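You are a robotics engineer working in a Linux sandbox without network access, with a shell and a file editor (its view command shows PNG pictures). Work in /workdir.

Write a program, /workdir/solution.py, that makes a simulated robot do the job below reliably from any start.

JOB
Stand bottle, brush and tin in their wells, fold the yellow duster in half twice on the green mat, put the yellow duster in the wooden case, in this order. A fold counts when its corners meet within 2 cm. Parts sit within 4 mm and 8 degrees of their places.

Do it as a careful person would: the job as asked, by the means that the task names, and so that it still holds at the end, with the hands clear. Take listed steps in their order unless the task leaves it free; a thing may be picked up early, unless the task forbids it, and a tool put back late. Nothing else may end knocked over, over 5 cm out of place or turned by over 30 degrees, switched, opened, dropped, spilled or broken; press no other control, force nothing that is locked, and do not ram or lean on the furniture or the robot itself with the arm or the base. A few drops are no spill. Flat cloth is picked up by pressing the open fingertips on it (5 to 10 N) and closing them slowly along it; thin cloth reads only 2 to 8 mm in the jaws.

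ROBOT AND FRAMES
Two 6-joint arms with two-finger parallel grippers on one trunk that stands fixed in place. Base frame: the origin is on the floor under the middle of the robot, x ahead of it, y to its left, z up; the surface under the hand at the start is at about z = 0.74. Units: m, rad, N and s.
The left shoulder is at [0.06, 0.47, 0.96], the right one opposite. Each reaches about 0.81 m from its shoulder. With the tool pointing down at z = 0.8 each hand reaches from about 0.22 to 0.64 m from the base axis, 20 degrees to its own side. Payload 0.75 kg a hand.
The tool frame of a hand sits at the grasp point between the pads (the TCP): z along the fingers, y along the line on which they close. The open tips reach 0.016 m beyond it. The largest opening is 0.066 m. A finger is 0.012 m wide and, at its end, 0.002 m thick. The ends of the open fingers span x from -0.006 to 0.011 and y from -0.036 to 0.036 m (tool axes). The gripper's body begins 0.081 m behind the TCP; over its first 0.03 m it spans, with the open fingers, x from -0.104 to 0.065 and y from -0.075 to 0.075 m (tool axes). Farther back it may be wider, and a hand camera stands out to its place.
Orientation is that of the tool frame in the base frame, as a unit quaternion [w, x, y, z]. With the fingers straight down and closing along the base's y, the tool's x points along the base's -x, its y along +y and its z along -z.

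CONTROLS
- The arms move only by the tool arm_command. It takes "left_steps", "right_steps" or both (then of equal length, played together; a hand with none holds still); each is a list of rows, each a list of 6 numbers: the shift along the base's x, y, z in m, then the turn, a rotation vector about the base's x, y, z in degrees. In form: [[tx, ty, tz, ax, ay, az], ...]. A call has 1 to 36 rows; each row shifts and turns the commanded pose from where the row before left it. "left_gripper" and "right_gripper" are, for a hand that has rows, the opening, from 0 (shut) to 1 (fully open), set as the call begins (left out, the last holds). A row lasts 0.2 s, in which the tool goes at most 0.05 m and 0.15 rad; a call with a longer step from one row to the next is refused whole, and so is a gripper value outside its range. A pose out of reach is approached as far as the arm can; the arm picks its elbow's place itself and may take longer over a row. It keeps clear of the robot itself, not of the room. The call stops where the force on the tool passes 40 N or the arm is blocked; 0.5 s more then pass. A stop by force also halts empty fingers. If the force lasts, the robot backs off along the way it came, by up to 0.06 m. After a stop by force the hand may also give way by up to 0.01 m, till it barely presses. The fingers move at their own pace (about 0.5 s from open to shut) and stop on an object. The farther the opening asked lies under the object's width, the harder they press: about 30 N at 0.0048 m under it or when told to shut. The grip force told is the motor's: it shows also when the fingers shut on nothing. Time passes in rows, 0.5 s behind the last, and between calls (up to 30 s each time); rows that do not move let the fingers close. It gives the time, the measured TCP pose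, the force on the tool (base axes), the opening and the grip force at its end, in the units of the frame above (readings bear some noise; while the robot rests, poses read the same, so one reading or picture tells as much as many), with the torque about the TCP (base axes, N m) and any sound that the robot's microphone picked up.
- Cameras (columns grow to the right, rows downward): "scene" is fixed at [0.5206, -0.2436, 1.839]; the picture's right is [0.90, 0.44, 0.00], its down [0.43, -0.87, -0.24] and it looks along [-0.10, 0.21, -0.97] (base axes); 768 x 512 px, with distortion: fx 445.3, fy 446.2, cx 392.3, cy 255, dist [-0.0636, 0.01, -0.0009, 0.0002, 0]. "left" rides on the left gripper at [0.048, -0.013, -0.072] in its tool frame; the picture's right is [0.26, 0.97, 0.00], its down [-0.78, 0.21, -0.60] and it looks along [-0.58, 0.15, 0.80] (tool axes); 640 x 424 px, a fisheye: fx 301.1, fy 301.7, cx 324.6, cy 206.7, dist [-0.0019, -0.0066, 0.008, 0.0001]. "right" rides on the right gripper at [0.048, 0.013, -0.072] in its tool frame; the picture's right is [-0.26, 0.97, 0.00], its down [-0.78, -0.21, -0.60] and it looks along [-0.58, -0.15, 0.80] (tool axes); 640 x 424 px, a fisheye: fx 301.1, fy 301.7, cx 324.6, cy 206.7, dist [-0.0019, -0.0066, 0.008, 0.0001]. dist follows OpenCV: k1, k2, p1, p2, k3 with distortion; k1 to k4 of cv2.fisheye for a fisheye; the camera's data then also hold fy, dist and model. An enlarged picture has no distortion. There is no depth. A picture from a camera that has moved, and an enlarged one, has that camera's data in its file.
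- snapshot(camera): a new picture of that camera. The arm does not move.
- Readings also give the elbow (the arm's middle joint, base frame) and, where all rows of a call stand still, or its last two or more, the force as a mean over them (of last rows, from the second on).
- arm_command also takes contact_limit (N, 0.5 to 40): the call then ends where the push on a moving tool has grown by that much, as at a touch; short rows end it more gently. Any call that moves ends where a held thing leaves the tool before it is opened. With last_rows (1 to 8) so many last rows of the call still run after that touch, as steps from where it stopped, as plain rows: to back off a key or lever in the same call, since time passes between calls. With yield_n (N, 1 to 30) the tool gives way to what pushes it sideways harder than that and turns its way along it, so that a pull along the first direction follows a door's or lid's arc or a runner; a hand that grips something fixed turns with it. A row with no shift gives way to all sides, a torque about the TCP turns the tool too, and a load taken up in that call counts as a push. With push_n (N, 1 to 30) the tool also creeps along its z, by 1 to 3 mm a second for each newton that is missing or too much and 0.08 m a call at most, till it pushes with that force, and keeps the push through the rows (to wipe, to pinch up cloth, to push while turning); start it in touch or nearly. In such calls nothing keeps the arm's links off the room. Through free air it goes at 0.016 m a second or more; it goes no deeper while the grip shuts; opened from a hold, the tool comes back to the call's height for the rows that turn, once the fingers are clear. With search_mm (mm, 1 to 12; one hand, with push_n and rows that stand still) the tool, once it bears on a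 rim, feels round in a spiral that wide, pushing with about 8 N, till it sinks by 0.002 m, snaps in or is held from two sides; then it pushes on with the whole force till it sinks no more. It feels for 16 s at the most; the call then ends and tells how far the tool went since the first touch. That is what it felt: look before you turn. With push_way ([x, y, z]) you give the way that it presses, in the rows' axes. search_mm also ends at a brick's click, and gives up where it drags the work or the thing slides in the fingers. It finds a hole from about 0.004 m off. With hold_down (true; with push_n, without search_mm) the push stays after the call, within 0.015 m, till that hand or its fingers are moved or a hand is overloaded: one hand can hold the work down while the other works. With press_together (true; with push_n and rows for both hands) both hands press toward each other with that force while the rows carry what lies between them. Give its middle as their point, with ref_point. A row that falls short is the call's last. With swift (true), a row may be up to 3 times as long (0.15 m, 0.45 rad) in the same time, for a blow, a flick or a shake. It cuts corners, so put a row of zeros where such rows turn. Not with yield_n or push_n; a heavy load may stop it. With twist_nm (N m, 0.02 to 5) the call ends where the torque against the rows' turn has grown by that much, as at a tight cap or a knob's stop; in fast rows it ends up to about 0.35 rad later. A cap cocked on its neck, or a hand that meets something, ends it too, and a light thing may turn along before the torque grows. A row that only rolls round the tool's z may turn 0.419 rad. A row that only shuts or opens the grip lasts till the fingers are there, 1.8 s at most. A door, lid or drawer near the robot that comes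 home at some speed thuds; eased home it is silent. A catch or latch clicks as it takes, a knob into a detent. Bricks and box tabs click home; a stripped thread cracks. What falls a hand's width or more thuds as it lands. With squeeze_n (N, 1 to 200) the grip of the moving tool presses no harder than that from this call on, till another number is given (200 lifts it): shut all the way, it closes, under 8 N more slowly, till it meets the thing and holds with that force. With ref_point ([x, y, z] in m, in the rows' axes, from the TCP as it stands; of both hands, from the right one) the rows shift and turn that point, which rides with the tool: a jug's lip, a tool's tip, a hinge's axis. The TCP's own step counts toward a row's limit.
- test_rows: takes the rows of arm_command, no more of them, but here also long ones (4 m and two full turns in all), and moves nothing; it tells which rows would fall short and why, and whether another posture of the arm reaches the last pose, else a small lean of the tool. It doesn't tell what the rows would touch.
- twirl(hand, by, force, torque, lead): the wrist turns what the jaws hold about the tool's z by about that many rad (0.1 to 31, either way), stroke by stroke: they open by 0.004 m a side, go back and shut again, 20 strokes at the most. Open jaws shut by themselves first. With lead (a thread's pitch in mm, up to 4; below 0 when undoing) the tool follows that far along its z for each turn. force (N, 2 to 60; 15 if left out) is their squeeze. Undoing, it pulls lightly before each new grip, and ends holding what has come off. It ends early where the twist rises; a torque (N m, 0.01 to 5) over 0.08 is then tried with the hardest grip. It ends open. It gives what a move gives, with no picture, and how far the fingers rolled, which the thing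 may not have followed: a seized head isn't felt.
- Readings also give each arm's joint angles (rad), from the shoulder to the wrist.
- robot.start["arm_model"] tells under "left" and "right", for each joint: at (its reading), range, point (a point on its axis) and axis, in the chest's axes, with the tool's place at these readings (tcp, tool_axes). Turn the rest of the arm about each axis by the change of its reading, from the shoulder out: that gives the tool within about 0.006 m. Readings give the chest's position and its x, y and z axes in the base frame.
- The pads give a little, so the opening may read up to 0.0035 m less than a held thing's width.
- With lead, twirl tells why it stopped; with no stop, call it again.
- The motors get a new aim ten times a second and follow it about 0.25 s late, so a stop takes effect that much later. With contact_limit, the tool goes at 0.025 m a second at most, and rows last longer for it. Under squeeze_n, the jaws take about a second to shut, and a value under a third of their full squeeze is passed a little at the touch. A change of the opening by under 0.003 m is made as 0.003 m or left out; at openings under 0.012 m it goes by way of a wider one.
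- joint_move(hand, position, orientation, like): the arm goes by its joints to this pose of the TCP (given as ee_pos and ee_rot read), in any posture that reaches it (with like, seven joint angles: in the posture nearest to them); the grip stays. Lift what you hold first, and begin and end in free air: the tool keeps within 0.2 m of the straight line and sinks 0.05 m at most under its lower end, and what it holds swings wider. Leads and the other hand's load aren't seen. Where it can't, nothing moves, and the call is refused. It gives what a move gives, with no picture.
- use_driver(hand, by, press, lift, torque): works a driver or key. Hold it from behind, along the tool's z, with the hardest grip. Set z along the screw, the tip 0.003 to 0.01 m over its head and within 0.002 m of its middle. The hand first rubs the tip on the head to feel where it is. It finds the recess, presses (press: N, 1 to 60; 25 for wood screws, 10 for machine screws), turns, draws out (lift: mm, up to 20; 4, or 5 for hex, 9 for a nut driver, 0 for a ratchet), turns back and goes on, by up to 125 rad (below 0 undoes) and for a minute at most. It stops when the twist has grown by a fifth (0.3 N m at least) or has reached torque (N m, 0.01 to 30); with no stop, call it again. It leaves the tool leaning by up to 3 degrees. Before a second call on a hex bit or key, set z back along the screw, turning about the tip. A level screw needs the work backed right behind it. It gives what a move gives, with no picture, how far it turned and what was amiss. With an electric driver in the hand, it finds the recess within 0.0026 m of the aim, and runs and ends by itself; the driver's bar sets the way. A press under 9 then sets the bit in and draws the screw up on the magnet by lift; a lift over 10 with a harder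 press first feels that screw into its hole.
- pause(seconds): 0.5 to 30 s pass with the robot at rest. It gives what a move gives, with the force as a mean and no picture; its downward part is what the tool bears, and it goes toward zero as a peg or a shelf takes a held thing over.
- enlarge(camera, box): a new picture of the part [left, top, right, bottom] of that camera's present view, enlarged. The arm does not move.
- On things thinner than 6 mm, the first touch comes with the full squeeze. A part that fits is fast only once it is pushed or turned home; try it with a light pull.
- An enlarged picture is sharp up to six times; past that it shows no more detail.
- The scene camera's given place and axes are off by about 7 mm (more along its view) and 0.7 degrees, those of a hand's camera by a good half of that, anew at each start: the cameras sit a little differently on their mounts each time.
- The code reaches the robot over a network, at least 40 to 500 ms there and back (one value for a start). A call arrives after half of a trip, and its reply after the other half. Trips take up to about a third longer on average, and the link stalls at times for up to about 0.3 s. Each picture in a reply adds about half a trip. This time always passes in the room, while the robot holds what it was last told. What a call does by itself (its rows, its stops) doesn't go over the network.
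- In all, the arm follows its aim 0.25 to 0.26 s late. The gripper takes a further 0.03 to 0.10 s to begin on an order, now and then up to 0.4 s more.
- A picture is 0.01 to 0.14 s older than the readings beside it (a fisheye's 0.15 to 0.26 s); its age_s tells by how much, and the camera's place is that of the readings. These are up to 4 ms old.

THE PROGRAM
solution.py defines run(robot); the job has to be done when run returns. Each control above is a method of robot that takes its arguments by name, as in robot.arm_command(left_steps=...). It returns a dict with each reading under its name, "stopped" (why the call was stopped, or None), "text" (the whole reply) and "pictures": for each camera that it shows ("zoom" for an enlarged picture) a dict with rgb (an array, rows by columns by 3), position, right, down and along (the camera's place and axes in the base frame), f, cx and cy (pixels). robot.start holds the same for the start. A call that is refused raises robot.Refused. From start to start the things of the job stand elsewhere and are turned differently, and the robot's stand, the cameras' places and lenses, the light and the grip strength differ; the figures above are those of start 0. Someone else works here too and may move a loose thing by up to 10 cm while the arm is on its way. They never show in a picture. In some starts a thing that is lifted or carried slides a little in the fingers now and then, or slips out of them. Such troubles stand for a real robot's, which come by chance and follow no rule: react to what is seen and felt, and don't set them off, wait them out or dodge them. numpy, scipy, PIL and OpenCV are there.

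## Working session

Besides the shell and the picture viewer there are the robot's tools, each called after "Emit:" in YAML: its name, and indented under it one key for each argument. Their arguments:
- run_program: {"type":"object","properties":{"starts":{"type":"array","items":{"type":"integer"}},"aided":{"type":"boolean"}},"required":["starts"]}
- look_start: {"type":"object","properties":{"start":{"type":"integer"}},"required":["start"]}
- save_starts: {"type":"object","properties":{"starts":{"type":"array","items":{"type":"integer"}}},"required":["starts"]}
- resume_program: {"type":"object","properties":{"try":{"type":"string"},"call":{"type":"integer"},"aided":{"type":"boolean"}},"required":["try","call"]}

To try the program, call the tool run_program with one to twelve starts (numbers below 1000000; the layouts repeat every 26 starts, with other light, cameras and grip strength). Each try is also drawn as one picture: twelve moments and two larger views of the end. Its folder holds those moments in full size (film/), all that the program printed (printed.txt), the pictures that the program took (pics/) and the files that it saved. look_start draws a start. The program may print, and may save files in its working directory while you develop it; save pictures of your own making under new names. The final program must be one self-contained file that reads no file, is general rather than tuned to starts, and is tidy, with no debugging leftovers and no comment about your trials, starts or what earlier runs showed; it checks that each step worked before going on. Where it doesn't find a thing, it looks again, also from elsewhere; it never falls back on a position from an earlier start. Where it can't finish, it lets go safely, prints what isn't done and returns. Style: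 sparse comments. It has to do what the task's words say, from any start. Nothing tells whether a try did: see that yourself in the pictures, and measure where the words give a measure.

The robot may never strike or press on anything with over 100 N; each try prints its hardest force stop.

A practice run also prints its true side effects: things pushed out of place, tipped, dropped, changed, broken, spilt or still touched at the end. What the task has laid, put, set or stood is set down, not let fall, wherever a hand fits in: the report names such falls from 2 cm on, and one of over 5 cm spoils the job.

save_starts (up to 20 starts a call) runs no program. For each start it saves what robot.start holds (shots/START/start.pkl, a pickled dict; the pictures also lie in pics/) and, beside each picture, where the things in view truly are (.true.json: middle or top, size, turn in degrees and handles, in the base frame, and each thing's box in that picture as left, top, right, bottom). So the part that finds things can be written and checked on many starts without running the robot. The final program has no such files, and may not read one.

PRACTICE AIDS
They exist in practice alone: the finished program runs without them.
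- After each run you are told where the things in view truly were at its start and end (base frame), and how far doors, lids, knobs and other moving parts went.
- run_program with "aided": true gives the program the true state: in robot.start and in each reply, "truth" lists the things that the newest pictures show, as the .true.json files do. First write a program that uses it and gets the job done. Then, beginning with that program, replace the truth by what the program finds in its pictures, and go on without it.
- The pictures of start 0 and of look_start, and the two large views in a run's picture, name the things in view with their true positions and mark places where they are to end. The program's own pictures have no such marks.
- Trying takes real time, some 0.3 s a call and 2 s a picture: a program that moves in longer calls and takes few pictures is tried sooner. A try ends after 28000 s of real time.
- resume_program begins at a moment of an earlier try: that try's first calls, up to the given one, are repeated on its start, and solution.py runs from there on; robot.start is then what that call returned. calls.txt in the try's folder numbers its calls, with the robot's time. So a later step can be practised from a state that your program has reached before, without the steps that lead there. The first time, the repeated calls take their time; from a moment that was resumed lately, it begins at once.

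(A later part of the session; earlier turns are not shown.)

```bash
cd /workdir; ls; wc -l src/*.py; cat mk.sh; cat src/a_geom.py src/b_arm.py
```

```text
__pycache__
base.py
cache
cache.sh
counter
crop.py
cz.py
dev.py
e27.py
e28.py
e29.py
e30.py
e31.py
e32.py
e33.py
e34.py
e35.py
e36.py
e37.py
e38.py
e39.py
e40.py
e41.py
film.py
kin.py
layouts.pkl
lg.py
lib0.py
mk.sh
mont.py
old
p1.py
p2.py
p3.py
pics
r1.py
rs.py
runs
shots
show.py
solution.py
sp.py
src
start0
t1.py
t10.py
t11.py
t12.py
t13.py
t14.py
t15.py
t16.py
t17.py
t18.py
t19.py
t2.py
t20.py
t21.py
t22.py
t3.py
t4.py
t5.py
t6.py
t7.py
t8.py
t9.py
tail.py
v
zm.sh
  175 src/a_geom.py
  253 src/b_arm.py
  273 src/c_fit.py
  155 src/d_survey.py
  140 src/e_parts.py
  415 src/f_cloth.py
  327 src/g_wells.py
 1738 total
#!/bin/bash
cd /workdir; cat src/[a-y]_*.py dev.py "$@" tail.py > solution.py; python3 -m py_compile solution.py
import cv2
import numpy as np
from scipy.optimize import least_squares
from scipy.spatial.transform import Rotation

TABLE = 0.74
UP = np.array([0.0, 0.0, 1.0])
SHOULDER = {"left": np.array([0.06, 0.47, 0.96]), "right": np.array([0.06, -0.47, 0.96])}
UPPER_ARM, ELBOW_KINK = np.hypot(0.3, 0.06), np.arctan2(0.06, 0.3)
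FOREARM, HAND = 0.3, 0.1997


class Trouble(Exception):
    """A step that could not be done."""


# ---------------------------------------------------------------- geometry

def unit(v):
    return v / (np.linalg.norm(v, axis=-1, keepdims=True) + 1e-12)


def norm(v):
    return np.linalg.norm(v, axis=-1)


def rot(v):
    return cv2.Rodrigues(np.asarray(v, float))[0]


def rotvec(R):
    return Rotation.from_matrix(R).as_rotvec()


def rot_y(a):
    c, s = np.cos(a), np.sin(a)
    return np.array([[c, 0, s], [0, 1, 0], [-s, 0, c]])


def rot_z(a):
    c, s = np.cos(a), np.sin(a)
    return np.array([[c, -s, 0], [s, c, 0], [0, 0, 1]])


def wrap(a, period=2 * np.pi):
    return (a + period / 2) % period - period / 2


def heading(v):
    return np.arctan2(v[1], v[0])


def flat(a):
    return np.array([np.cos(a), np.sin(a), 0.0])


def at_height(p, z):
    return np.array([p[0], p[1], z])


class Pose:
    def __init__(self, p=(0, 0, 0), R=np.eye(3)):
        self.p, self.R = np.array(p, float), np.array(R, float)

    def __matmul__(self, other):
        if isinstance(other, Pose):
            return Pose(self.p + self.R @ other.p, self.R @ other.R)
        return np.asarray(other, float) @ self.R.T + self.p

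    def __add__(self, shift):
        return Pose(self.p + shift, self.R)

    def __sub__(self, shift):
        return Pose(self.p - shift, self.R)

    def inv(self):
        return Pose(-self.R.T @ self.p, self.R.T)

    def nudged(self, x):
        return Pose(self.p + x[:3], rot(x[3:6]) @ self.R)

    def gap(self, other):
        return np.r_[other.p - self.p, rotvec(other.R @ self.R.T)]

    def toward(self, other, t):
        return self.nudged(self.gap(other) * t)

    @property
    def yaw(self):
        return heading(self.R[:, 0])

    @property
    def lean(self):
        return np.arccos(np.clip(self.R[2, 2], -1, 1))


def tool_axes(yaw, tilt=0.0):
    """Fingers closing level and across the heading yaw, leaning toward it by tilt."""
    return rot_z(yaw) @ rot_y(-tilt) @ np.diag([-1.0, 1.0, -1.0])


def forward(side, q):
    R = rot_z(q[0])
    p = SHOULDER[side] + R @ rot_y(q[1]) @ [0.06, 0, 0.3]
    R = R @ rot_y(q[1] + q[2])
    p = p + R[:, 2] * FOREARM
    R = R @ rot_z(q[3]) @ rot_y(q[4]) @ rot_z(q[5])
    return Pose(p + R[:, 2] * HAND, R)


def inverse(side, pose):
    """Joint angles for a pose; out of reach, those of the stretched arm."""
    w = pose.p - pose.R[:, 2] * HAND - SHOULDER[side]
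    waist, r = heading(w), np.hypot(w[0], w[1])
    bend = np.arccos(np.clip((w @ w - UPPER_ARM ** 2 - FOREARM ** 2) / (2 * UPPER_ARM * FOREARM), -1, 1))
    lift = np.arctan2(r, w[2]) - np.arctan2(FOREARM * np.sin(bend), UPPER_ARM + FOREARM * np.cos(bend))
    M = (rot_z(waist) @ rot_y(lift + bend)).T @ pose.R
    return np.array([waist, lift - ELBOW_KINK, bend + ELBOW_KINK, np.arctan2(M[1, 2], M[0, 2]),
                     np.arccos(np.clip(M[2, 2], -1, 1)), np.arctan2(M[2, 1], -M[2, 0])])


class Picture:
    def __init__(self, data):
        self.rgb = np.asarray(data["rgb"])
        u, _, v = np.linalg.svd(np.array([data["right"], data["down"], data["along"]], float).T)
        self.told = self.pose = Pose(data["position"], u @ v)
        self.focal = np.array([data["f"], data.get("fy", data["f"])], float)
        self.middle = np.array([data["cx"], data["cy"]], float)
        self.model = data.get("model")
        self.dist = np.array(data.get("dist", np.zeros(5)), float)
        self.size = np.array(self.rgb.shape[1::-1])
        self.hidden = np.zeros(self.rgb.shape[:2], np.uint8)

    def project(self, points, pose=None):
        pose = pose or self.pose
        c = (np.asarray(points, float) - pose.p) @ pose.R
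        xy, z = c[..., :2], c[..., 2:]
        if self.model == "fisheye":
            r = norm(xy)[..., None] + 1e-12
            t = np.arctan2(r, z)
            xy = xy / r * t * (1 + np.polyval(np.r_[self.dist[3::-1], 0], t * t))
        else:
            xy = xy / np.maximum(z, 1e-3)
            if self.dist.any():
                k1, k2, p1, p2, k3 = self.dist
                r2 = (xy ** 2).sum(-1, keepdims=True)
                skew = 2 * xy * (xy @ [p2, p1])[..., None] + r2 * [p2, p1]
                xy = xy * (1 + np.polyval([k3, k2, k1, 0], np.minimum(r2, 1.5))) + skew
        return xy * self.focal + self.middle

    def rays(self, pixels):
        pixels = np.asarray(pixels, float)
        q = ((pixels - self.middle) / self.focal).reshape(-1, 1, 2)
        if self.model == "fisheye":
            q = cv2.fisheye.undistortPoints(q, np.eye(3), self.dist[:4])
        elif self.dist.any():
            q = cv2.undistortPoints(q, np.eye(3), self.dist)
        d = np.c_[q.reshape(-1, 2), np.ones(len(q))] @ self.pose.R.T
        return unit(d).reshape(pixels.shape[:-1] + (3,))

    def on_plane(self, pixels, z):
        d = self.rays(pixels)
        return self.pose.p + d * (z - self.pose.p[2]) / np.minimum(d[..., 2:], -1e-3)

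    def holds(self, pixels, margin=0):
        inside = ((pixels >= margin) & (pixels <= self.size - 1 - margin)).all(-1)
        if self.model == "fisheye":
            inside &= norm(pixels - self.middle) < 315 - margin
        return inside

    def box(self, points, margin=0):
        uv = self.project(points)
        low = np.clip(uv.min(0) - margin, 0, self.size - 24)
        high = np.clip(uv.max(0) + margin, low + 24, self.size)
        return [int(v) for v in np.r_[low, high]]


# ---------------------------------------------------------------- arms

JOINT_PLAY = np.array([0.5, 0.5, 1.0, 2.0, 2.0, 3.0]) / 1e3
FULL_OPEN = 0.066


def friction_leads(q):
    """How far the command has to lead joints that turn back, and joints that turn ahead."""
    wrist = UPPER_ARM * np.sin(q[1] + ELBOW_KINK) + FOREARM * np.sin(q[1] + q[2])
    hand = HAND * (np.sin(q[1] + q[2]) * np.cos(q[4]) + np.cos(q[1] + q[2]) * np.sin(q[4]) * np.cos(q[3]))
    return np.array([[-2.0, -3 - 74 * wrist - 23 * hand, -14.0, -3.0, -3.5, -3.5],
                     [1.5, 9 - 26 * wrist - 25 * hand, -1.0, 3.0, 3.5, 3.0]]) / 1e3


def slack(q):
    """How far a posture is from the stretched arm, the straight wrist and the joints' ends (rad)."""
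    return min(q[2] - 0.45, 2.95 - q[2], q[4] - 0.28, 2.15 - q[4], 2.9 - abs(q[3]), 3.0 - abs(q[5]), 1.25 - q[1])


def tip_offset(R, width=0.0):
    """From the TCP to the middle of the fingertips, at the height of their lowest corner."""
    tips = np.array([[x, y * width / 2, 0.016] for x in (-0.0015, 0.0085) for y in (-1, 1)]) @ R.T
    return at_height(tips.mean(0), tips[:, 2].min())


def on_tips(point, R, width=0.0):
    return Pose(point - tip_offset(R, width), R)


class Arm:
    """One arm. Poses and joint angles are the true ones: the readings corrected by the surveyed offsets."""

    def __init__(self, rig, side):
        self.rig, self.side = rig, side
        self.sign = 1 if side == "left" else -1
        self.offsets, self.mount_error = np.zeros(6), np.zeros(6)
        self.mount = self.read.inv() @ Picture(rig.state["pictures"][side]).told
        self.way, self.learned = np.zeros(6), np.zeros((2, 6))
        self.command, self.q, self.rests = self.read, self.joints, 0

    def reading(self, name):
        return self.rig.state[f"{self.side}_{name}"]

    @property
    def read(self):
        w, x, y, z = self.reading("ee_rot")
        return Pose(self.reading("ee_pos"), Rotation.from_quat([x, y, z, w]).as_matrix())

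    @property
    def joints(self):
        return inverse(self.side, self.read) + self.offsets

    @property
    def pose(self):
        return forward(self.side, self.joints)

    @property
    def aim(self):
        return forward(self.side, self.q)

    @property
    def width(self):
        return self.reading("grip_width")

    @property
    def tip(self):
        pose = self.pose
        return pose.p + tip_offset(pose.R, self.width)

    @property
    def camera(self):
        return self.mount.nudged(self.mount_error)

    def rebase(self, learn=True):
        """Take up the path from where the arm has got to; a free arm also shows its friction."""
        self.q = self.joints
        back, ahead = friction_leads(self.q)
        if learn and np.abs(self.way[1:3]).min() == 1:
            self.rests += 1
            due = forward(self.side, self.q - self.offsets + back + (ahead - back) * (self.way + 1) / 2)
            self.command = self.command.toward(due, 1 / self.rests)
        lead = inverse(self.side, self.command) + self.offsets - self.q
        back, ahead = np.array([back, ahead]) + self.learned
        way = 2 * (lead - back) / np.maximum(ahead - back, 1e-3) - 1
        if learn:
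            way = np.where(np.abs(self.way) == 1, self.way * 2, way)
            self.learned += [(way < -1) * (lead - back), (way > 1) * (lead - ahead)]
            wider, most = self.learned[1] - self.learned[0], 0.4 * np.diff(friction_leads(self.q), axis=0)[0]
            excess = wider - np.clip(wider, -most, most)
            self.learned += [excess * (way >= 0), -excess * (way < 0)]
        self.way = np.clip(way, -1, 1)

    def resync(self):
        self.command, self.rests = self.read, 1
        self.learned[:] = 0
        self.rebase(learn=False)

    def commands(self, path):
        out = []
        for q in path:
            self.way = np.clip(self.way + (q - self.q) / JOINT_PLAY, -1, 1)
            self.q = q
            back, ahead = friction_leads(q) + self.learned
            out.append(forward(self.side, q - self.offsets + back + (ahead - back) * (self.way + 1) / 2))
        return out

    def reach(self, point, R, width=0.0, quiet=False):
        """A pose with the fingertips at the point, leaning away from R only as far as the reach demands."""
        axis = np.cross(UP, flat(heading(SHOULDER[self.side] - point)))
        best, most = None, -np.inf
        for lean in sorted(np.arange(-0.4, 0.85, 0.025), key=abs):
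            pose = on_tips(point, rot(axis * lean) @ R, width)
            room = slack(inverse(self.side, pose))
            if room > 0.12:
                return pose
            if room > most:
                best, most = pose, room
        quiet or print('out of reach', self.side, point, most)  #dev
        return best

    def swing(self, pose, step=0.04):
        """Joint path straight through joint space."""
        goal = inverse(self.side, pose)
        fine = [forward(self.side, q) for q in np.linspace(self.q, goal, 9)]
        gaps = np.array([a.gap(b) for a, b in zip(fine, fine[1:])])
        n = int(8 * max(norm(gaps[:, :3]).max() / step, norm(gaps[:, 3:]).max() / min(0.13, 4 * step))) + 1
        return list(np.linspace(self.q, goal, n + 1)[1:])

    def follow(self, poses, step=0.04, **options):
        return self.rig.move({self: poses}, step, **options)

    def grip(self, width, rows=1, **options):
        return self.rig.play({self: [self.q] * rows}, grips={self: width}, **options)

    def look(self):
        pic = Picture(self.rig.robot.snapshot(camera=self.side)["pictures"][self.side])
        pic.q = inverse(self.side, pic.told @ self.mount.inv())
        pic.tool = forward(self.side, pic.q + self.offsets)
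        pic.pose = pic.tool @ self.camera
        pic.hidden = finger_mask(pic, self.width)
        return pic


class Rig:
    def __init__(self, robot):
        self.robot, self.state = robot, robot.start
        self.left, self.right = self.arms = Arm(self, "left"), Arm(self, "right")
        self.overview = Picture(robot.start["pictures"]["scene"])

    def send(self, rows, grips=None, **options):
        """Run rows of [shift, turn]; returns why they were stopped, or None."""
        options.update({arm.side + "_gripper": float(np.clip(w / FULL_OPEN, 0, 1)) for arm, w in (grips or {}).items()})
        steps = {arm.side + "_steps": [[round(float(v), 7) for v in np.r_[g[:3], np.degrees(g[3:])]] for g in gaps]
                 for arm, gaps in rows.items()}
        for i in range(0, len(next(iter(rows.values()))), 36):
            self.state = self.robot.arm_command(**{name: r[i:i + 36] for name, r in steps.items()}, **options)
            if self.state["stopped"]:
                print('STOP', self.state["stopped"][11:90])  #dev
                for arm in rows:
                    arm.resync()
                return self.state["stopped"]
        return None

    def play(self, paths, rest=0, holding=False, **options):
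        """Run joint paths side by side. Unless something is held, go on where a thing leaves the fingers."""
        n = max(len(path) for path in paths.values()) + rest
        paths = {arm: path + path[-1:] * (n - len(path)) for arm, path in paths.items()}
        for _ in range(3):
            rows = {arm: [] for arm in paths}
            for poses in zip(*[arm.commands(path) for arm, path in paths.items()]):
                gaps = [arm.command.gap(pose) for arm, pose in zip(paths, poses)]
                parts = int(max(max(norm(g[:3]) / 0.049, norm(g[3:]) / 0.147) for g in gaps)) + 1
                for arm, pose, gap in zip(paths, poses, gaps):
                    rows[arm] += [gap / parts] * parts
                    arm.command = pose
            stop = self.send(rows, **options)
            if not stop or holding or "left the tool" not in stop:
                break
            done = sum(norm(np.array(path) - arm.q) for arm, path in paths.items()).argmin()
            paths = {arm: path[done:] for arm, path in paths.items()}
        return stop

    def move(self, routes, step=0.03, free=True, **options):
        """Straight lines through the poses, the arms keeping in step."""
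        if free:
            for arm in routes:
                arm.rebase()
        paths, last = {arm: [] for arm in routes}, [arm.aim for arm in routes]
        for poses in zip(*routes.values()):
            gaps = [a.gap(b) for a, b in zip(last, poses)]
            n = int(max(max(norm(g[:3]) / step, norm(g[3:]) / 0.1) for g in gaps)) + 1
            for arm, start, gap in zip(routes, last, gaps):
                paths[arm] += [inverse(arm.side, start.nudged(gap * (i + 1) / n)) for i in range(n)]
            last = poses
        return self.play(paths, **options)

    def nudge(self, gaps, n=2, rest=1, **options):
        """Shift and turn the commands as they stand, keeping the press of arms that are in touch."""
        gaps = {arm: np.r_[gap, np.zeros(6 - len(gap))] for arm, gap in gaps.items()}
        n = max(n, int(max(max(norm(g[:3]) / 0.04, norm(g[3:]) / 0.12) for g in gaps.values())) + 1)
        for arm, gap in gaps.items():
            arm.command, arm.q = arm.command.nudged(gap), inverse(arm.side, arm.aim.nudged(gap))
        return self.send({arm: [gap / n] * n + [0 * gap] * rest for arm, gap in gaps.items()}, **options)

    def settle(self, goals, within=0.002, tries=2, **options):
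        for _ in range(tries):
            if max(norm(arm.pose.p - pose.p) for arm, pose in goals.items()) > within:
                self.move({arm: [pose] for arm, pose in goals.items()}, 0.008, **options)

    def land(self, goals, press, grips=None):
        """Set the fingertips down at the goals, make sure that they touch, and press by aiming deeper."""
        self.move({arm: [pose + UP * 0.035, pose + UP * 0.014] for arm, pose in goals.items()}, grips=grips)
        self.move({arm: [pose + UP * 0.012, pose + UP * 0.004] for arm, pose in goals.items()}, 0.004)
        for arm in goals:
            arm.rebase()
        self.nudge({arm: arm.pose.gap(pose) for arm, pose in goals.items()}, 3, 1)
        sinking = list(goals)
        for _ in range(4):
            heights = {arm: arm.tip[2] for arm in sinking}
            self.nudge({arm: -UP * press for arm in sinking}, 2, 1)
            print('land', ['%.1f>%.1f F%.0f' % ((z - TABLE) * 1e3, (a.tip[2] - TABLE) * 1e3, a.reading('force')[2]) for a, z in heights.items()])  #dev
            sinking = [arm for arm, z in heights.items() if z - arm.tip[2] > 0.25 * press]
            if not sinking:
                break

    def lift(self, arms, height, **options):
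        for arm in arms:
            arm.q = arm.joints
        self.move({arm: [arm.aim + UP * 0.004, arm.aim + UP * 0.012] for arm in arms}, 0.006, False, **options)
        return self.move({arm: [arm.aim + UP * (height - 0.012)] for arm in arms}, 0.02, False, **options)

    def travel(self, goals, step=0.04, **options):
        for arm in goals:
            arm.rebase()
        return self.play({arm: arm.swing(pose, step) for arm, pose in goals.items()}, **options)

    def aside(self, *arms):
        return self.travel({a: Pose([0.3, a.sign * 0.5, 0.98], tool_axes(-a.sign * 0.3)) for a in arms or self.arms})

    def park(self, *arms, **options):
        return self.travel({a: Pose([0.24, a.sign * 0.66, 1.0], tool_axes(a.sign * 0.3)) for a in arms or self.arms},
                           **options)

    def look(self, points=None):
        """A picture from the scene camera, enlarged on the points if there are any."""
        if points is None:
            pic = Picture(self.robot.snapshot(camera="scene")["pictures"]["scene"])
        else:
            pic = Picture(self.robot.enlarge(camera="scene", box=self.overview.box(points, 3))["pictures"]["zoom"])
        pic.pose = self.overview.pose
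        return pic
```

```bash
cd /workdir; cat src/f_cloth.py
```

```text
# ---------------------------------------------------------------- the duster

EIGHTH = np.pi / 4


def clear_of_table(pose, gap=0.012):
    return pose + UP * max(0.0, TABLE + gap - (pose @ HAND_BODY)[:, 2].min())


def opened(mask, size):
    return cv2.morphologyEx(mask.astype(np.uint8), cv2.MORPH_OPEN, np.ones((size, size))) > 0


def grown(mask, size):
    return cv2.dilate(mask.astype(np.uint8), cv2.getStructuringElement(cv2.MORPH_ELLIPSE, (size, size))) > 0


def astride(arm, point, yaw, tilt):
    """The pose nearest to that heading and tilt with both open fingertips on the mat around the point, or None."""
    options = [(abs(more) + 4 * abs(turn), turn, tilt + more) for turn in np.linspace(-0.3, 0.3, 7)
               for more in np.arange(-0.6, 0.8, 0.04) if tilt + more < 0.8]
    for _, turn, tilt in sorted(options):
        pose = on_tips(point, tool_axes(yaw + turn, tilt), FULL_OPEN)
        if slack(inverse(arm.side, pose)) > 0.09 and room([pose], HAND_BODY, []) > 0.008:
            return pose
    return None


class Outline:
    """The duster's outline on the mat around a point, and which parts of it are truly its edge."""

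    def __init__(self, pic, middle, half, z=0.002):
        view = TopView(pic, middle - half, middle + half, TABLE + z, 0.001)
        red, warm, light = sample(tones(cv2.GaussianBlur(pic.rgb, (0, 0), 1)), view.pixels).transpose(2, 0, 1)
        open_view = view.seen & (sample(pic.hidden, view.pixels) == 0)
        green = open_view & (red < -0.08) & (warm > -0.05) & (light > 3.7)
        if green.sum() < 200:
            raise Trouble("the mat is not in sight")
        red, warm, light = (t - np.median(t[green]) for t in (red, warm, light))
        lit = view.seen & (light + (2 * red + warm) / 3 > np.where(open_view, -0.6, 0.1))
        not_mat = lit & (red > 0.06) & (red + warm + 0.6 * light.clip(0) > 0.3)
        yellow = opened(not_mat & (warm > 1.2 * red - 0.2), 3)
        cloth = opened(yellow | (not_mat & (light > 0.3) & grown(yellow, 13)), 3)
        cloth |= ~grown(~grown(cloth, 15), 15) & (red > 0.06)
        labels = cv2.connectedComponents(cloth.astype(np.uint8))[1]
        worth = np.bincount(labels.ravel(), (warm.clip(0.05, 0.5) * cloth).ravel())
        if worth.max() < 20:
            raise Trouble("the duster is not in sight")
        self.pic = pic  #dev
        self.view, self.mask = view, (labels == worth.argmax()).astype(np.uint8)
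        self.area = self.mask.sum() * view.cell ** 2
        rim = max(cv2.findContours(self.mask, cv2.RETR_EXTERNAL, cv2.CHAIN_APPROX_NONE)[0], key=len)[:, 0]
        mat = view.seen & (red < 0.1) & (np.abs(warm) < 0.25) & (light > np.where(open_view, -1.0, -0.5))
        other = opened(~mat & ~cloth, 3) | ~view.seen
        other[[0, -1]] = other[:, [0, -1]] = True
        self.sure = ~grown(other, 7)[rim[:, 1], rim[:, 0]]
        self.points = np.c_[view.low + rim[:, ::-1] * view.cell, np.full(len(rim), TABLE)]

    def box(self, yaw):
        """The heading nearest to yaw of the outline's sides, and its corners from the near left, anticlockwise."""
        yaw += wrap(np.radians(cv2.minAreaRect(self.points[:, :2].astype(np.float32))[2]) - yaw, np.pi / 2)
        return yaw, np.array([self.points[(self.points @ flat(yaw + k * EIGHTH)).argmax()] for k in (3, -3, -1, 1)])

    def corner(self, near, out, reach=0.035, tucked=False):
        """The corner that points out. Where its tip is tucked under, the place of that tip."""
        offsets, across = self.points - near, np.cross(UP, out)
        ahead = np.where(norm(offsets) < reach, offsets @ out, -1)
        i = ahead.argmax()
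        if not self.sure[i] or norm(offsets[i]) > reach - 0.003:
            return None
        sides = (self.points[(ahead > ahead[i] - 0.005) & (norm(offsets - offsets[i]) < 0.04)] - self.points[i]) @ across
        self.blunt = np.ptp(sides) / 2 - 0.005
        if self.blunt < 0.005 or not tucked:
            return self.points[i] + out * 0.001
        return self.points[i] + across * (sides.min() + sides.max()) / 2 - out * self.blunt * 0.7

    def square(self, near, ways, span=(0.015, 0.1), reach=0.03):
        """Where two edges meet that run from about near along the two ways, and how far they are turned."""
        points = self.points[self.sure]
        corner, turn = near, 0.0
        for width in (reach, 0.012, 0.006, 0.004):
            a, b = (rot_z(turn) @ way for way in ways)
            rows, gaps = [], []
            for k, (along, across) in enumerate([(a, b), (b, a)]):
                run, off = (points - corner) @ along, (points - corner) @ across
                on = (run > span[0]) & (run < span[1]) & (np.abs(off) < width)
                if on.sum() < 12:
                    return None, 0.0
                on &= np.abs(off - np.median(off[on])) < 0.008
                lever = run[on] * (np.cross(UP, along) @ across)
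                rows.append(np.c_[np.tile(np.eye(2)[k], (on.sum(), 1)), lever])
                gaps.append(off[on])
            x = np.linalg.lstsq(np.vstack(rows + [[0, 0, 0.05]]), np.concatenate(gaps + [[0]]), rcond=None)[0]
            corner, turn = corner + x[0] * b + x[1] * a, turn + x[2]
        return corner, turn

    def edge(self, near, out, half=0.01, reach=0.04):
        """How far beyond near the edge that faces out lies."""
        offsets = self.points[self.sure] - near
        on = (np.abs(offsets @ np.cross(UP, out)) < half) & (np.abs(offsets @ out) < reach)
        return np.median(offsets[on] @ out) if on.sum() > 5 else None

    def hem(self, out):
        """The outward heading, near out, of the longest straight piece of the edge, and a point on it."""
        points, options = self.points[self.sure], []
        for yaw in out + np.radians(np.arange(-35, 36)):
            ahead = points @ flat(yaw)
            on = ahead > ahead.max(initial=-1) - 0.006
            options.append((on.sum(), yaw, points[on]))
        count, yaw, points = max(options, key=lambda option: option[0])
        return (yaw, points.mean(0)) if count > 60 else None

    def covered(self, point, radius):
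        """The share of a disc that the duster covers."""
        return self.mask[norm(self.view.points[..., :2] - point[:2]) < radius].mean()


class Duster:
    DEPTH = 0.022
    SLACK, WIDE = 0.02, -0.003
    HEM, YAW = np.array([0.402, 0.103, TABLE]), -0.95
    FOLD, SIDE = 0.136, 0.025

    def __init__(self, rig):
        self.rig, self.depth = rig, {arm: self.DEPTH for arm in rig.arms}

    def overview(self, middle, half):
        self.rig.aside()
        return Outline(self.rig.look(corners_of(middle, [half, half, 0])), middle, half)

    def outline(self, arm, near, half=0.12):
        try:
            self.pic = arm.look()  #dev
            self.o = Outline(self.pic, near, half); return self.o  #dev
            return Outline(arm.look(), near, half)
        except Trouble:
            return None

    def find_corner(self, arm, near, out, reach=0.035, tucked=False):
        outline = self.outline(arm, near)
        return outline and outline.corner(near, out, reach, tucked)

    def scoop(self, goals, press=0.004, opening=FULL_OPEN):
        """Press the open fingers on the mat on both sides of a corner, and close them on it."""
        rig = self.rig
        rig.land(goals, press, {arm: opening for arm in goals})
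        for _ in range(3):
            rig.nudge({arm: np.zeros(3) for arm in goals}, 7, 0, grips={arm: 0 for arm in goals}, squeeze_n=30)
            if max(arm.width for arm in goals) < 0.012:
                break
        for arm in goals:
            arm.resync()
        print('scoop', ['%.0f:%.1f' % ((a.tip[2] - TABLE) * 1e3, a.width * 1e3) for a in goals])  #dev

    def around(self, arm, corner, inward, tilt, depth=DEPTH):
        pose = astride(arm, corner + flat(inward) * depth, inward, tilt)
        if pose is None:
            raise Trouble("a corner of the duster is out of reach")
        print('astride %.2f %.2f' % (wrap(heading(-pose.R[:, 0]) - inward), np.arcsin(-pose.R[2, 0])))  #dev
        return pose

    def holding(self, arm, corner, yaw, back=0.0):
        """The pose of a hand that holds its corner of the hem, with the duster lying toward yaw."""
        inward = yaw - arm.sign * EIGHTH
        return arm.reach(corner + flat(inward) * self.depth[arm], tool_axes(inward, 0.14 - back))

    def hem_ends(self, middle, yaw, width):
        return {arm: middle + flat(yaw + np.pi / 2) * arm.sign * width / 2 for arm in self.rig.arms}

    def carry_hem(self, route, step=0.03, back=0.0, **options):
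        routes = {arm: [self.holding(arm, self.hem_ends(middle, yaw, self.width - self.SLACK)[arm], yaw, back)
                        for middle, yaw in route] for arm in self.rig.arms}
        if self.rig.move(routes, step, holding=True, **options) or min(arm.width for arm in routes) < 0.0003:
            raise Trouble("the duster slipped out of a hand")

    def take_hem(self, corners, yaw):
        rig = self.rig
        corners = dict(zip(rig.arms, corners))
        self.depth = {arm: self.DEPTH for arm in corners}
        rig.travel({arm: self.holding(arm, k, yaw) + UP * 0.045 for arm, k in corners.items()},
                   grips={arm: FULL_OPEN for arm in corners}, rest=1)
        todo, self.width = rig.arms, None
        for _ in range(3):
            for arm in todo:
                seen = self.find_corner(arm, corners[arm], -flat(yaw - arm.sign * EIGHTH), 0.07)
                if seen is None:
                    keep(self.pic, 'nocorner')  #dev
                    raise Trouble("a corner of the duster is not where it was seen")
                corners[arm] = seen
            self.width = self.width or norm(corners[rig.left] - corners[rig.right])
            self.scoop({arm: self.around(arm, corners[arm], yaw - arm.sign * EIGHTH, 0.14) for arm in todo})
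            todo = [arm for arm in todo if not 0.0005 < arm.width < 0.008]
            if not todo:
                self.depth = {arm: (arm.tip - k) @ flat(yaw - arm.sign * EIGHTH) for arm, k in corners.items()}
                print('at', [mm(a.tip - k, yaw - a.sign * EIGHTH)[:2] for a, k in corners.items()])  #dev
                return corners[rig.left], corners[rig.right]
            rig.lift(todo, 0.045, grips={arm: FULL_OPEN for arm in todo}, rest=1)
        raise Trouble("the duster's corners could not be picked up")

    def lower_corners(self, middle, yaw):
        """The corners of the half that lies on the mat, if it lies smooth."""
        rig = self.rig
        self.carry_hem([(middle + flat(yaw) * 0.05 + UP * 0.07, yaw)], 0.015, back=0.3, rest=1)
        outline = self.outline(rig.right, middle, 0.22)
        line = outline and outline.hem(yaw + np.pi)
        if line:
            yaw = line[0] - np.pi
            middle = middle + flat(yaw) * ((line[1] - middle) @ flat(yaw))
        below = {}
        for ahead, aside in [(0.028, 0), (0.022, -0.015), (0.022, 0.015), (0.045, 0)]:
            self.carry_hem([(middle + rot_z(yaw) @ [ahead, aside, 0.05], yaw)], 0.015, back=0.3, rest=1)
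            for arm, near in self.hem_ends(middle, yaw, self.width).items():
                if below.get(arm) is None:
                    below[arm] = self.find_corner(arm, near, -flat(yaw - arm.sign * EIGHTH), 0.06, True)
                    keep(self.pic, f'below{arm.side[0]}'); print('blunt %.0f' % (getattr(self.o, 'blunt', 0) * 1e3))  #dev
            if all(k is not None for k in below.values()):
                width = norm(below[rig.left] - below[rig.right])
                k = true_corners(rig); self.k0 = k; print('below', ahead, aside, round(np.degrees(yaw)), mm(middle - self.HEM, yaw)[0], round((width - self.width) * 1e3), [mm(v - k[i], yaw)[:2] for v, i in zip(below.values(), (3, 2))])  #dev
                return below if -0.03 < width - self.width < 0.012 else None
        print('below?')  #dev
        return None

    def first_fold(self, corners, yaw):
        """Hang the duster from its near corners, lay its lower half down, and bring the held corners back over it."""
        rig = self.rig
        drop = norm(corners[2:].mean(0) - corners[:2].mean(0)) - 1.5 * self.DEPTH
        a, b = self.take_hem(corners[:2], yaw)
        middle = (a + b) / 2
        hem, u, hang = self.HEM, flat(self.YAW), UP * (drop + 0.035)
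        self.carry_hem([(middle + UP * 0.025, yaw)], 0.008, free=False)
        self.carry_hem([(middle + drop * (0.25 * flat(yaw) + 0.6 * UP), yaw),
                        ((middle + hem) / 2 + drop * 0.15 * flat(yaw) + hang, (yaw + self.YAW) / 2)])
        for _ in range(4):
            self.carry_hem([(hem - u * 0.08 + hang, self.YAW)], rest=5)
            route = [(-0.06, drop + 0.005), (-0.03, drop - 0.012), (0.01, drop - 0.022), (0.09, drop - 0.05),
                     (0.135, 0.11), (0.135, 0.09)]
            self.carry_hem([(hem + u * ahead + UP * high, self.YAW) for ahead, high in route], 0.02)
            below = self.lower_corners(hem + u * 0.04, self.YAW)
            if below:
                break
            self.carry_hem([(hem + u * 0.08 + UP * 0.12, self.YAW), (hem + u * 0.06 + hang, self.YAW)])
        else:
            raise Trouble("the duster would not lie smooth")
        middle, across = (below[rig.left] + below[rig.right]) / 2, unit(below[rig.left] - below[rig.right])
        yaw = heading(across) - np.pi / 2
        goals = {rig.left: below[rig.left] - across * 0.001 - flat(yaw) * 0.003,
                 rig.right: below[rig.right] - across * 0.006 - flat(yaw) * 0.005}
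        self.carry_hem([(middle + flat(yaw) * 0.01 + UP * 0.035, yaw), (middle + UP * 0.018, yaw)], 0.012)
        rig.settle({arm: self.holding(arm, k + UP * 0.014, yaw) for arm, k in goals.items()})
        rig.move({arm: [self.holding(arm, k + UP * 0.006, yaw)] for arm, k in goals.items()}, 0.006)
        print('off', [mm(a.pose.p - self.holding(a, k + UP * 0.006, yaw).p, yaw) for a, k in goals.items()]); gaps(rig, 'h1', yaw, [(0, 3), (1, 2)])  #dev
        rig.play({arm: [arm.q] * 4 for arm in goals}, grips={arm: 0.02 for arm in goals})
        rig.move({arm: [arm.aim - flat(yaw - arm.sign * EIGHTH) * 0.004 + UP * 0.02, arm.aim + UP * 0.06] for arm in goals},
                 0.01, False)
        gaps(rig, 'e1', yaw, [(0, 3), (1, 2)]); print('moved', [mm((rig.true - self.k0)[i], yaw)[:2] for i in (3, 2)])  #dev
        return below, yaw

    def peel_route(self, arm, start, pivot, end, s, v, tilt, n=12):
        """The held corner swings about the pivot on a circle that leans toward the spine, turning over as it goes."""
        first, last = Pose(start, arm.aim.R), Pose(start, tool_axes(heading(s - v), -tilt))
        side = v * np.cos(0.58) + UP * np.sin(0.58)
        angles = [np.arctan2((p - pivot) @ v, (pivot - p) @ s) for p in (start, end)]

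        def circle(t):
            angle = np.interp(t, [0, 1], angles)
            return pivot + 0.107 * (side * np.sin(angle) - s * np.cos(angle))

        route = []
        for t in np.linspace(0, 1, n + 1)[1:]:
            point = circle(t) + (start - circle(0)) * max(0, 1 - 3 * t) + (end - circle(1)) * max(0, 3 * t - 2)
            point = point + s * 0.025 * np.sin(min(2 * t, 1) * np.pi)
            route.append(clear_of_table(arm.reach(point, first.toward(last, min(1, 1.15 * t)).R)))
        return route

    def take_layers(self, arm, corner, inward):
        """Lift both layers at a corner of the folded duster. Returns where the corner lay."""
        rig = self.rig
        for attempt in range(4):
            rig.travel({arm: arm.reach(corner + inward * 0.018, tool_axes(heading(inward), 0.2)) + UP * 0.05},
                       grips={arm: FULL_OPEN}, rest=1)
            corner = self.find_corner(arm, corner, -inward)
            if corner is None:
                raise Trouble("a corner of the duster is not where it was seen")
            keep(self.pic, f'before2{attempt}', true=true_corners(rig)); print('stair', mm(rig.true[1] - rig.true[2], heading(inward) + EIGHTH))  #dev
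            pose = self.around(arm, corner, heading(inward), 0.75 - 0.15 * attempt, 0.019)
            arm.follow([pose + UP * 0.04])
            self.scoop({arm: pose})
            print('dep', mm(arm.tip - corner, heading(inward))[:2])  #dev
            arm.follow([pose + UP * 0.012], 0.008, free=False)
            arm.follow([pose + inward * 0.005 + UP * 0.03], 0.008, rest=1)
            outline = self.outline(arm, corner)
            keep(self.pic, f'up2{attempt}', true=true_corners(rig), corner=corner); gaps(rig, 'up2 %.2f' % (outline.covered(corner + inward * 0.014, 0.008) if outline else -1), heading(inward), [(1, 2)])  #dev
            if arm.width > 0.0005 and (outline is None or outline.covered(corner + inward * 0.014, 0.008) < 0.5):
                return corner
            arm.follow([pose + inward * 0.008 + UP * 0.006], 0.008)
            arm.grip(0.02, 4)
            arm.follow([arm.aim + UP * 0.02, arm.aim + UP * 0.05], 0.01)
        raise Trouble("the two layers of the duster could not be picked up together")

    def from_above(self, near, *ways):
        try:
            outline = Outline(self.rig.look(corners_of(near, [0.1, 0.1, 0])), near, 0.1)
        except Trouble:
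            return None
        return outline.square(near, ways, (0.015, 0.07))[0]

    def second_fold(self, corner, target):
        rig, arm, watcher = self.rig, self.rig.left, self.rig.right
        s = unit(target - corner)
        v = np.cross(s, UP)
        rig.travel({arm: arm.reach(target + (v - s) * 0.03 + UP * 0.08, tool_axes(heading(v - s), 0.1))},
                   grips={arm: FULL_OPEN}, rest=1)
        outline = self.outline(arm, target, 0.14)
        seen = outline and outline.square(target, (-s, v))[0]
        target = target if seen is None else seen
        k = true_corners(rig); keep(self.pic, 'tgt', true=k, target=target, s=s, v=v); print('G', seen is not None, mm(target - k[3], heading(s))[:2], mm(target - k[0], heading(s))[:2])  #dev
        rig.travel({arm: arm.reach(corner + unit(s + v) * 0.018, tool_axes(heading(s + v), 0.2)) + UP * 0.05})
        before = self.from_above(target, -s, v)
        F = corner + v * 0.125; f0 = self.from_above(F, s, -v)  #dev
        corner = self.take_layers(arm, corner, unit(s + v))
        after = self.from_above(target, -s, v)
        f1 = self.from_above(F, s, -v); print('F', None if f0 is None or f1 is None else mm(f1 - f0, heading(s))[:2])  #dev
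        print('shift', None if before is None or after is None else mm(after - before, heading(s))[:2], mm(rig.true[3] - k[3], heading(s))[:2])  #dev
        shift = v * -0.006 - s * 0.012 if before is None or after is None else after - before
        target = target + shift
        s = unit(target - corner)
        v = np.cross(s, UP)
        out = unit(s - v)
        route = self.peel_route(arm, corner + unit(s + v) * 0.02 + UP * 0.012, (corner + target) / 2,
                                target - s * 0.055 + v * 0.038 + UP * 0.035, s, v, 0.8)
        ends = [(0.008 - 1.5 * shift @ s, 0.038, 0.03)]
        arm.follow(route, 0.015)
        arm.follow([clear_of_table(on_tips(target - s * a + v * b + UP * h, route[-1].R), 0.006) for a, b, h in ends], 0.005, rest=1)
        gaps(rig, 'held', heading(s), ALL); print('tip', mm(arm.tip - rig.true[3], heading(s))); keep(rig.look(cube(target + (v - s) * .065, [.11, .11, 0])), 'held')  #dev
        at = arm.aim
        arm.grip(0.024, 6)
        arm.follow([at + out * 0.03 + UP * 0.003, at + out * 0.045 + UP * 0.025, at + out * 0.05 + UP * 0.07], 0.008)
        gaps(rig, 'e2', heading(s), ALL); keep(rig.look(cube(target + (v - s) * .065, [.11, .11, 0])), 'e2')  #dev
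        self.smooth(target, out)
        gaps(rig, 'iron', heading(s), ALL); keep(rig.look(cube(target + (v - s) * .065, [.11, .11, 0])), 'iron')  #dev
        self.pat(arm, target, out)
        return target, s, v

    def smooth(self, corner, out):
        """One fingertip pins the layers while the other strokes their tips outward."""
        rig, arm = self.rig, self.rig.left
        self.skew, pin = 0.0, corner - out * 0.055
        pose = self.clamp(pin + UP * 0.004, -out, 0.013, -0.09)
        rig.travel({arm: pose + UP * 0.06}, grips={arm: 0.013})
        rig.land({arm: pose}, 0.002)
        pin = arm.tip - out * arm.width / 2
        for opening in np.linspace(0.013, 0.064, 7)[1:]:
            ahead = (pin - arm.tip) @ out + opening / 2
            rig.nudge({arm: out * np.clip(ahead, 0, 0.008) + UP * 0.0004}, 1, 0, grips={arm: opening})
        print('pin', mm(arm.tip - out * arm.width / 2 - pin, heading(out)), arm.reading('force'))  #dev
        rig.lift([arm], 0.06)

    def pat(self, arm, corner, out):
        """Press the turned-up tips down."""
        axes = tool_axes(heading(-out))
        self.rig.travel({arm: arm.reach(corner - out * 0.03 + UP * 0.07, axes)}, grips={arm: 0})
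        for inside in (0.028, 0.014):
            pose = arm.reach(corner - out * inside, axes)
            arm.follow([pose + UP * 0.03, pose - UP * 0.001], 0.008, rest=1)
            arm.follow([pose + UP * 0.03], 0.01, free=False)
        arm.follow([arm.aim + UP * 0.05])

    def clamp(self, point, inward, width=0.0, tilt=0.17):
        """The left hand's pose across the folded edge, with its inner fingertip at the point."""
        across = rot_z(-self.skew) @ inward
        lean = rot(np.cross(across, UP) * tilt)
        return self.rig.left.reach(point - lean @ across * width / 2, lean @ tool_axes(heading(across) + np.pi / 2))

    def stow(self, k, yaw, case):
        """Pinch the folded side and draw the duster over the wall into the case."""
        rig, arm = self.rig, self.rig.left
        E = self.V % 2
        inward, point = (yaw + EIGHTH, k[1]) if E else (yaw, (k[0] + k[1]) / 2)
        rig.travel({arm: arm.reach(point + flat(inward) * 0.02 + UP * 0.05, tool_axes(inward, -0.2))}, grips={arm: FULL_OPEN}, rest=1)
        outline = self.outline(arm, point)
        keep(self.pic, 'before3')  #dev
        if E:
            seen = outline and outline.corner(point, -flat(inward))
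            pose = self.around(arm, point if seen is None else seen, inward, -0.2, 0.024)
            arm.follow([pose + UP * 0.04])
            self.scoop({arm: pose})
        else:
            point = point - flat(inward) * ((outline and outline.edge(point, -flat(inward), 0.025)) or 0)
            pose = self.around(arm, point, inward, 0, 0.007)
            arm.follow([pose + UP * 0.04], grips={arm: 0.048})
            self.scoop({arm: pose + UP * 0.003}, opening=0.048)
        keep(arm.look(), 'shut3'); gaps(rig, 'shut %.1f' % (arm.width * 1e3), yaw, ALL)  #dev
        at, facing, skew = at_height(arm.tip, TABLE), inward - np.pi, wrap(heading(np.cross(pose.R[:, 1], UP)) - inward, np.pi)
        held = lambda high: arm.reach(at + UP * high, tool_axes(facing + np.pi + skew))
        arm.follow([pose + UP * 0.012], 0.008, free=False)
        at = at + flat(facing) * 0.015
        arm.follow([held(0.03)], 0.008)
        way, middle, route = case.R[:, 1], case @ [-0.04 if E else -0.03, 0, 0], []
        while (at - middle) @ way < -0.17:
            lead = wrap(heading(middle + way * ((at - middle) @ way + 0.1) - at) - facing)
            lead = -0.9 if lead > 1.2 else np.clip(lead, -0.9, 0.9)
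            at, facing = at + flat(facing + lead) * 0.01, facing + 0.01 * np.sin(lead) / (0.1 if E else 0.09)
            route.append(held(0.03))
        arm.follow(route, 0.012, holding=True, rest=1); route = []
        gaps(rig, 'turned', facing + np.pi - EIGHTH * E, ALL); keep(rig.look(cube(arm.tip - way * .08, [.13, .13, 0])), 'turned')  #dev
        while (at - middle) @ way < (0.06 if E else 0.07):
            lead = 0.0 if not E or (at - middle) @ way < -0.01 else -0.4
            at, facing = at + flat(facing + lead) * 0.01, facing + 0.01 * np.sin(lead) / 0.1
            route.append(held(np.interp((at - middle) @ way, [-0.17, -0.14, 0.03, 0.07], [0.03, 0.04, 0.04, 0.025])))
        arm.follow(route + [held(0.012)], 0.012, holding=True, rest=1)
        arm.grip(0.02, 5)
        arm.follow([arm.aim + UP * 0.02, arm.aim + UP * 0.09], 0.01)
        gaps(rig, 'CASE', facing + np.pi - EIGHTH * E, ALL)  #dev
```

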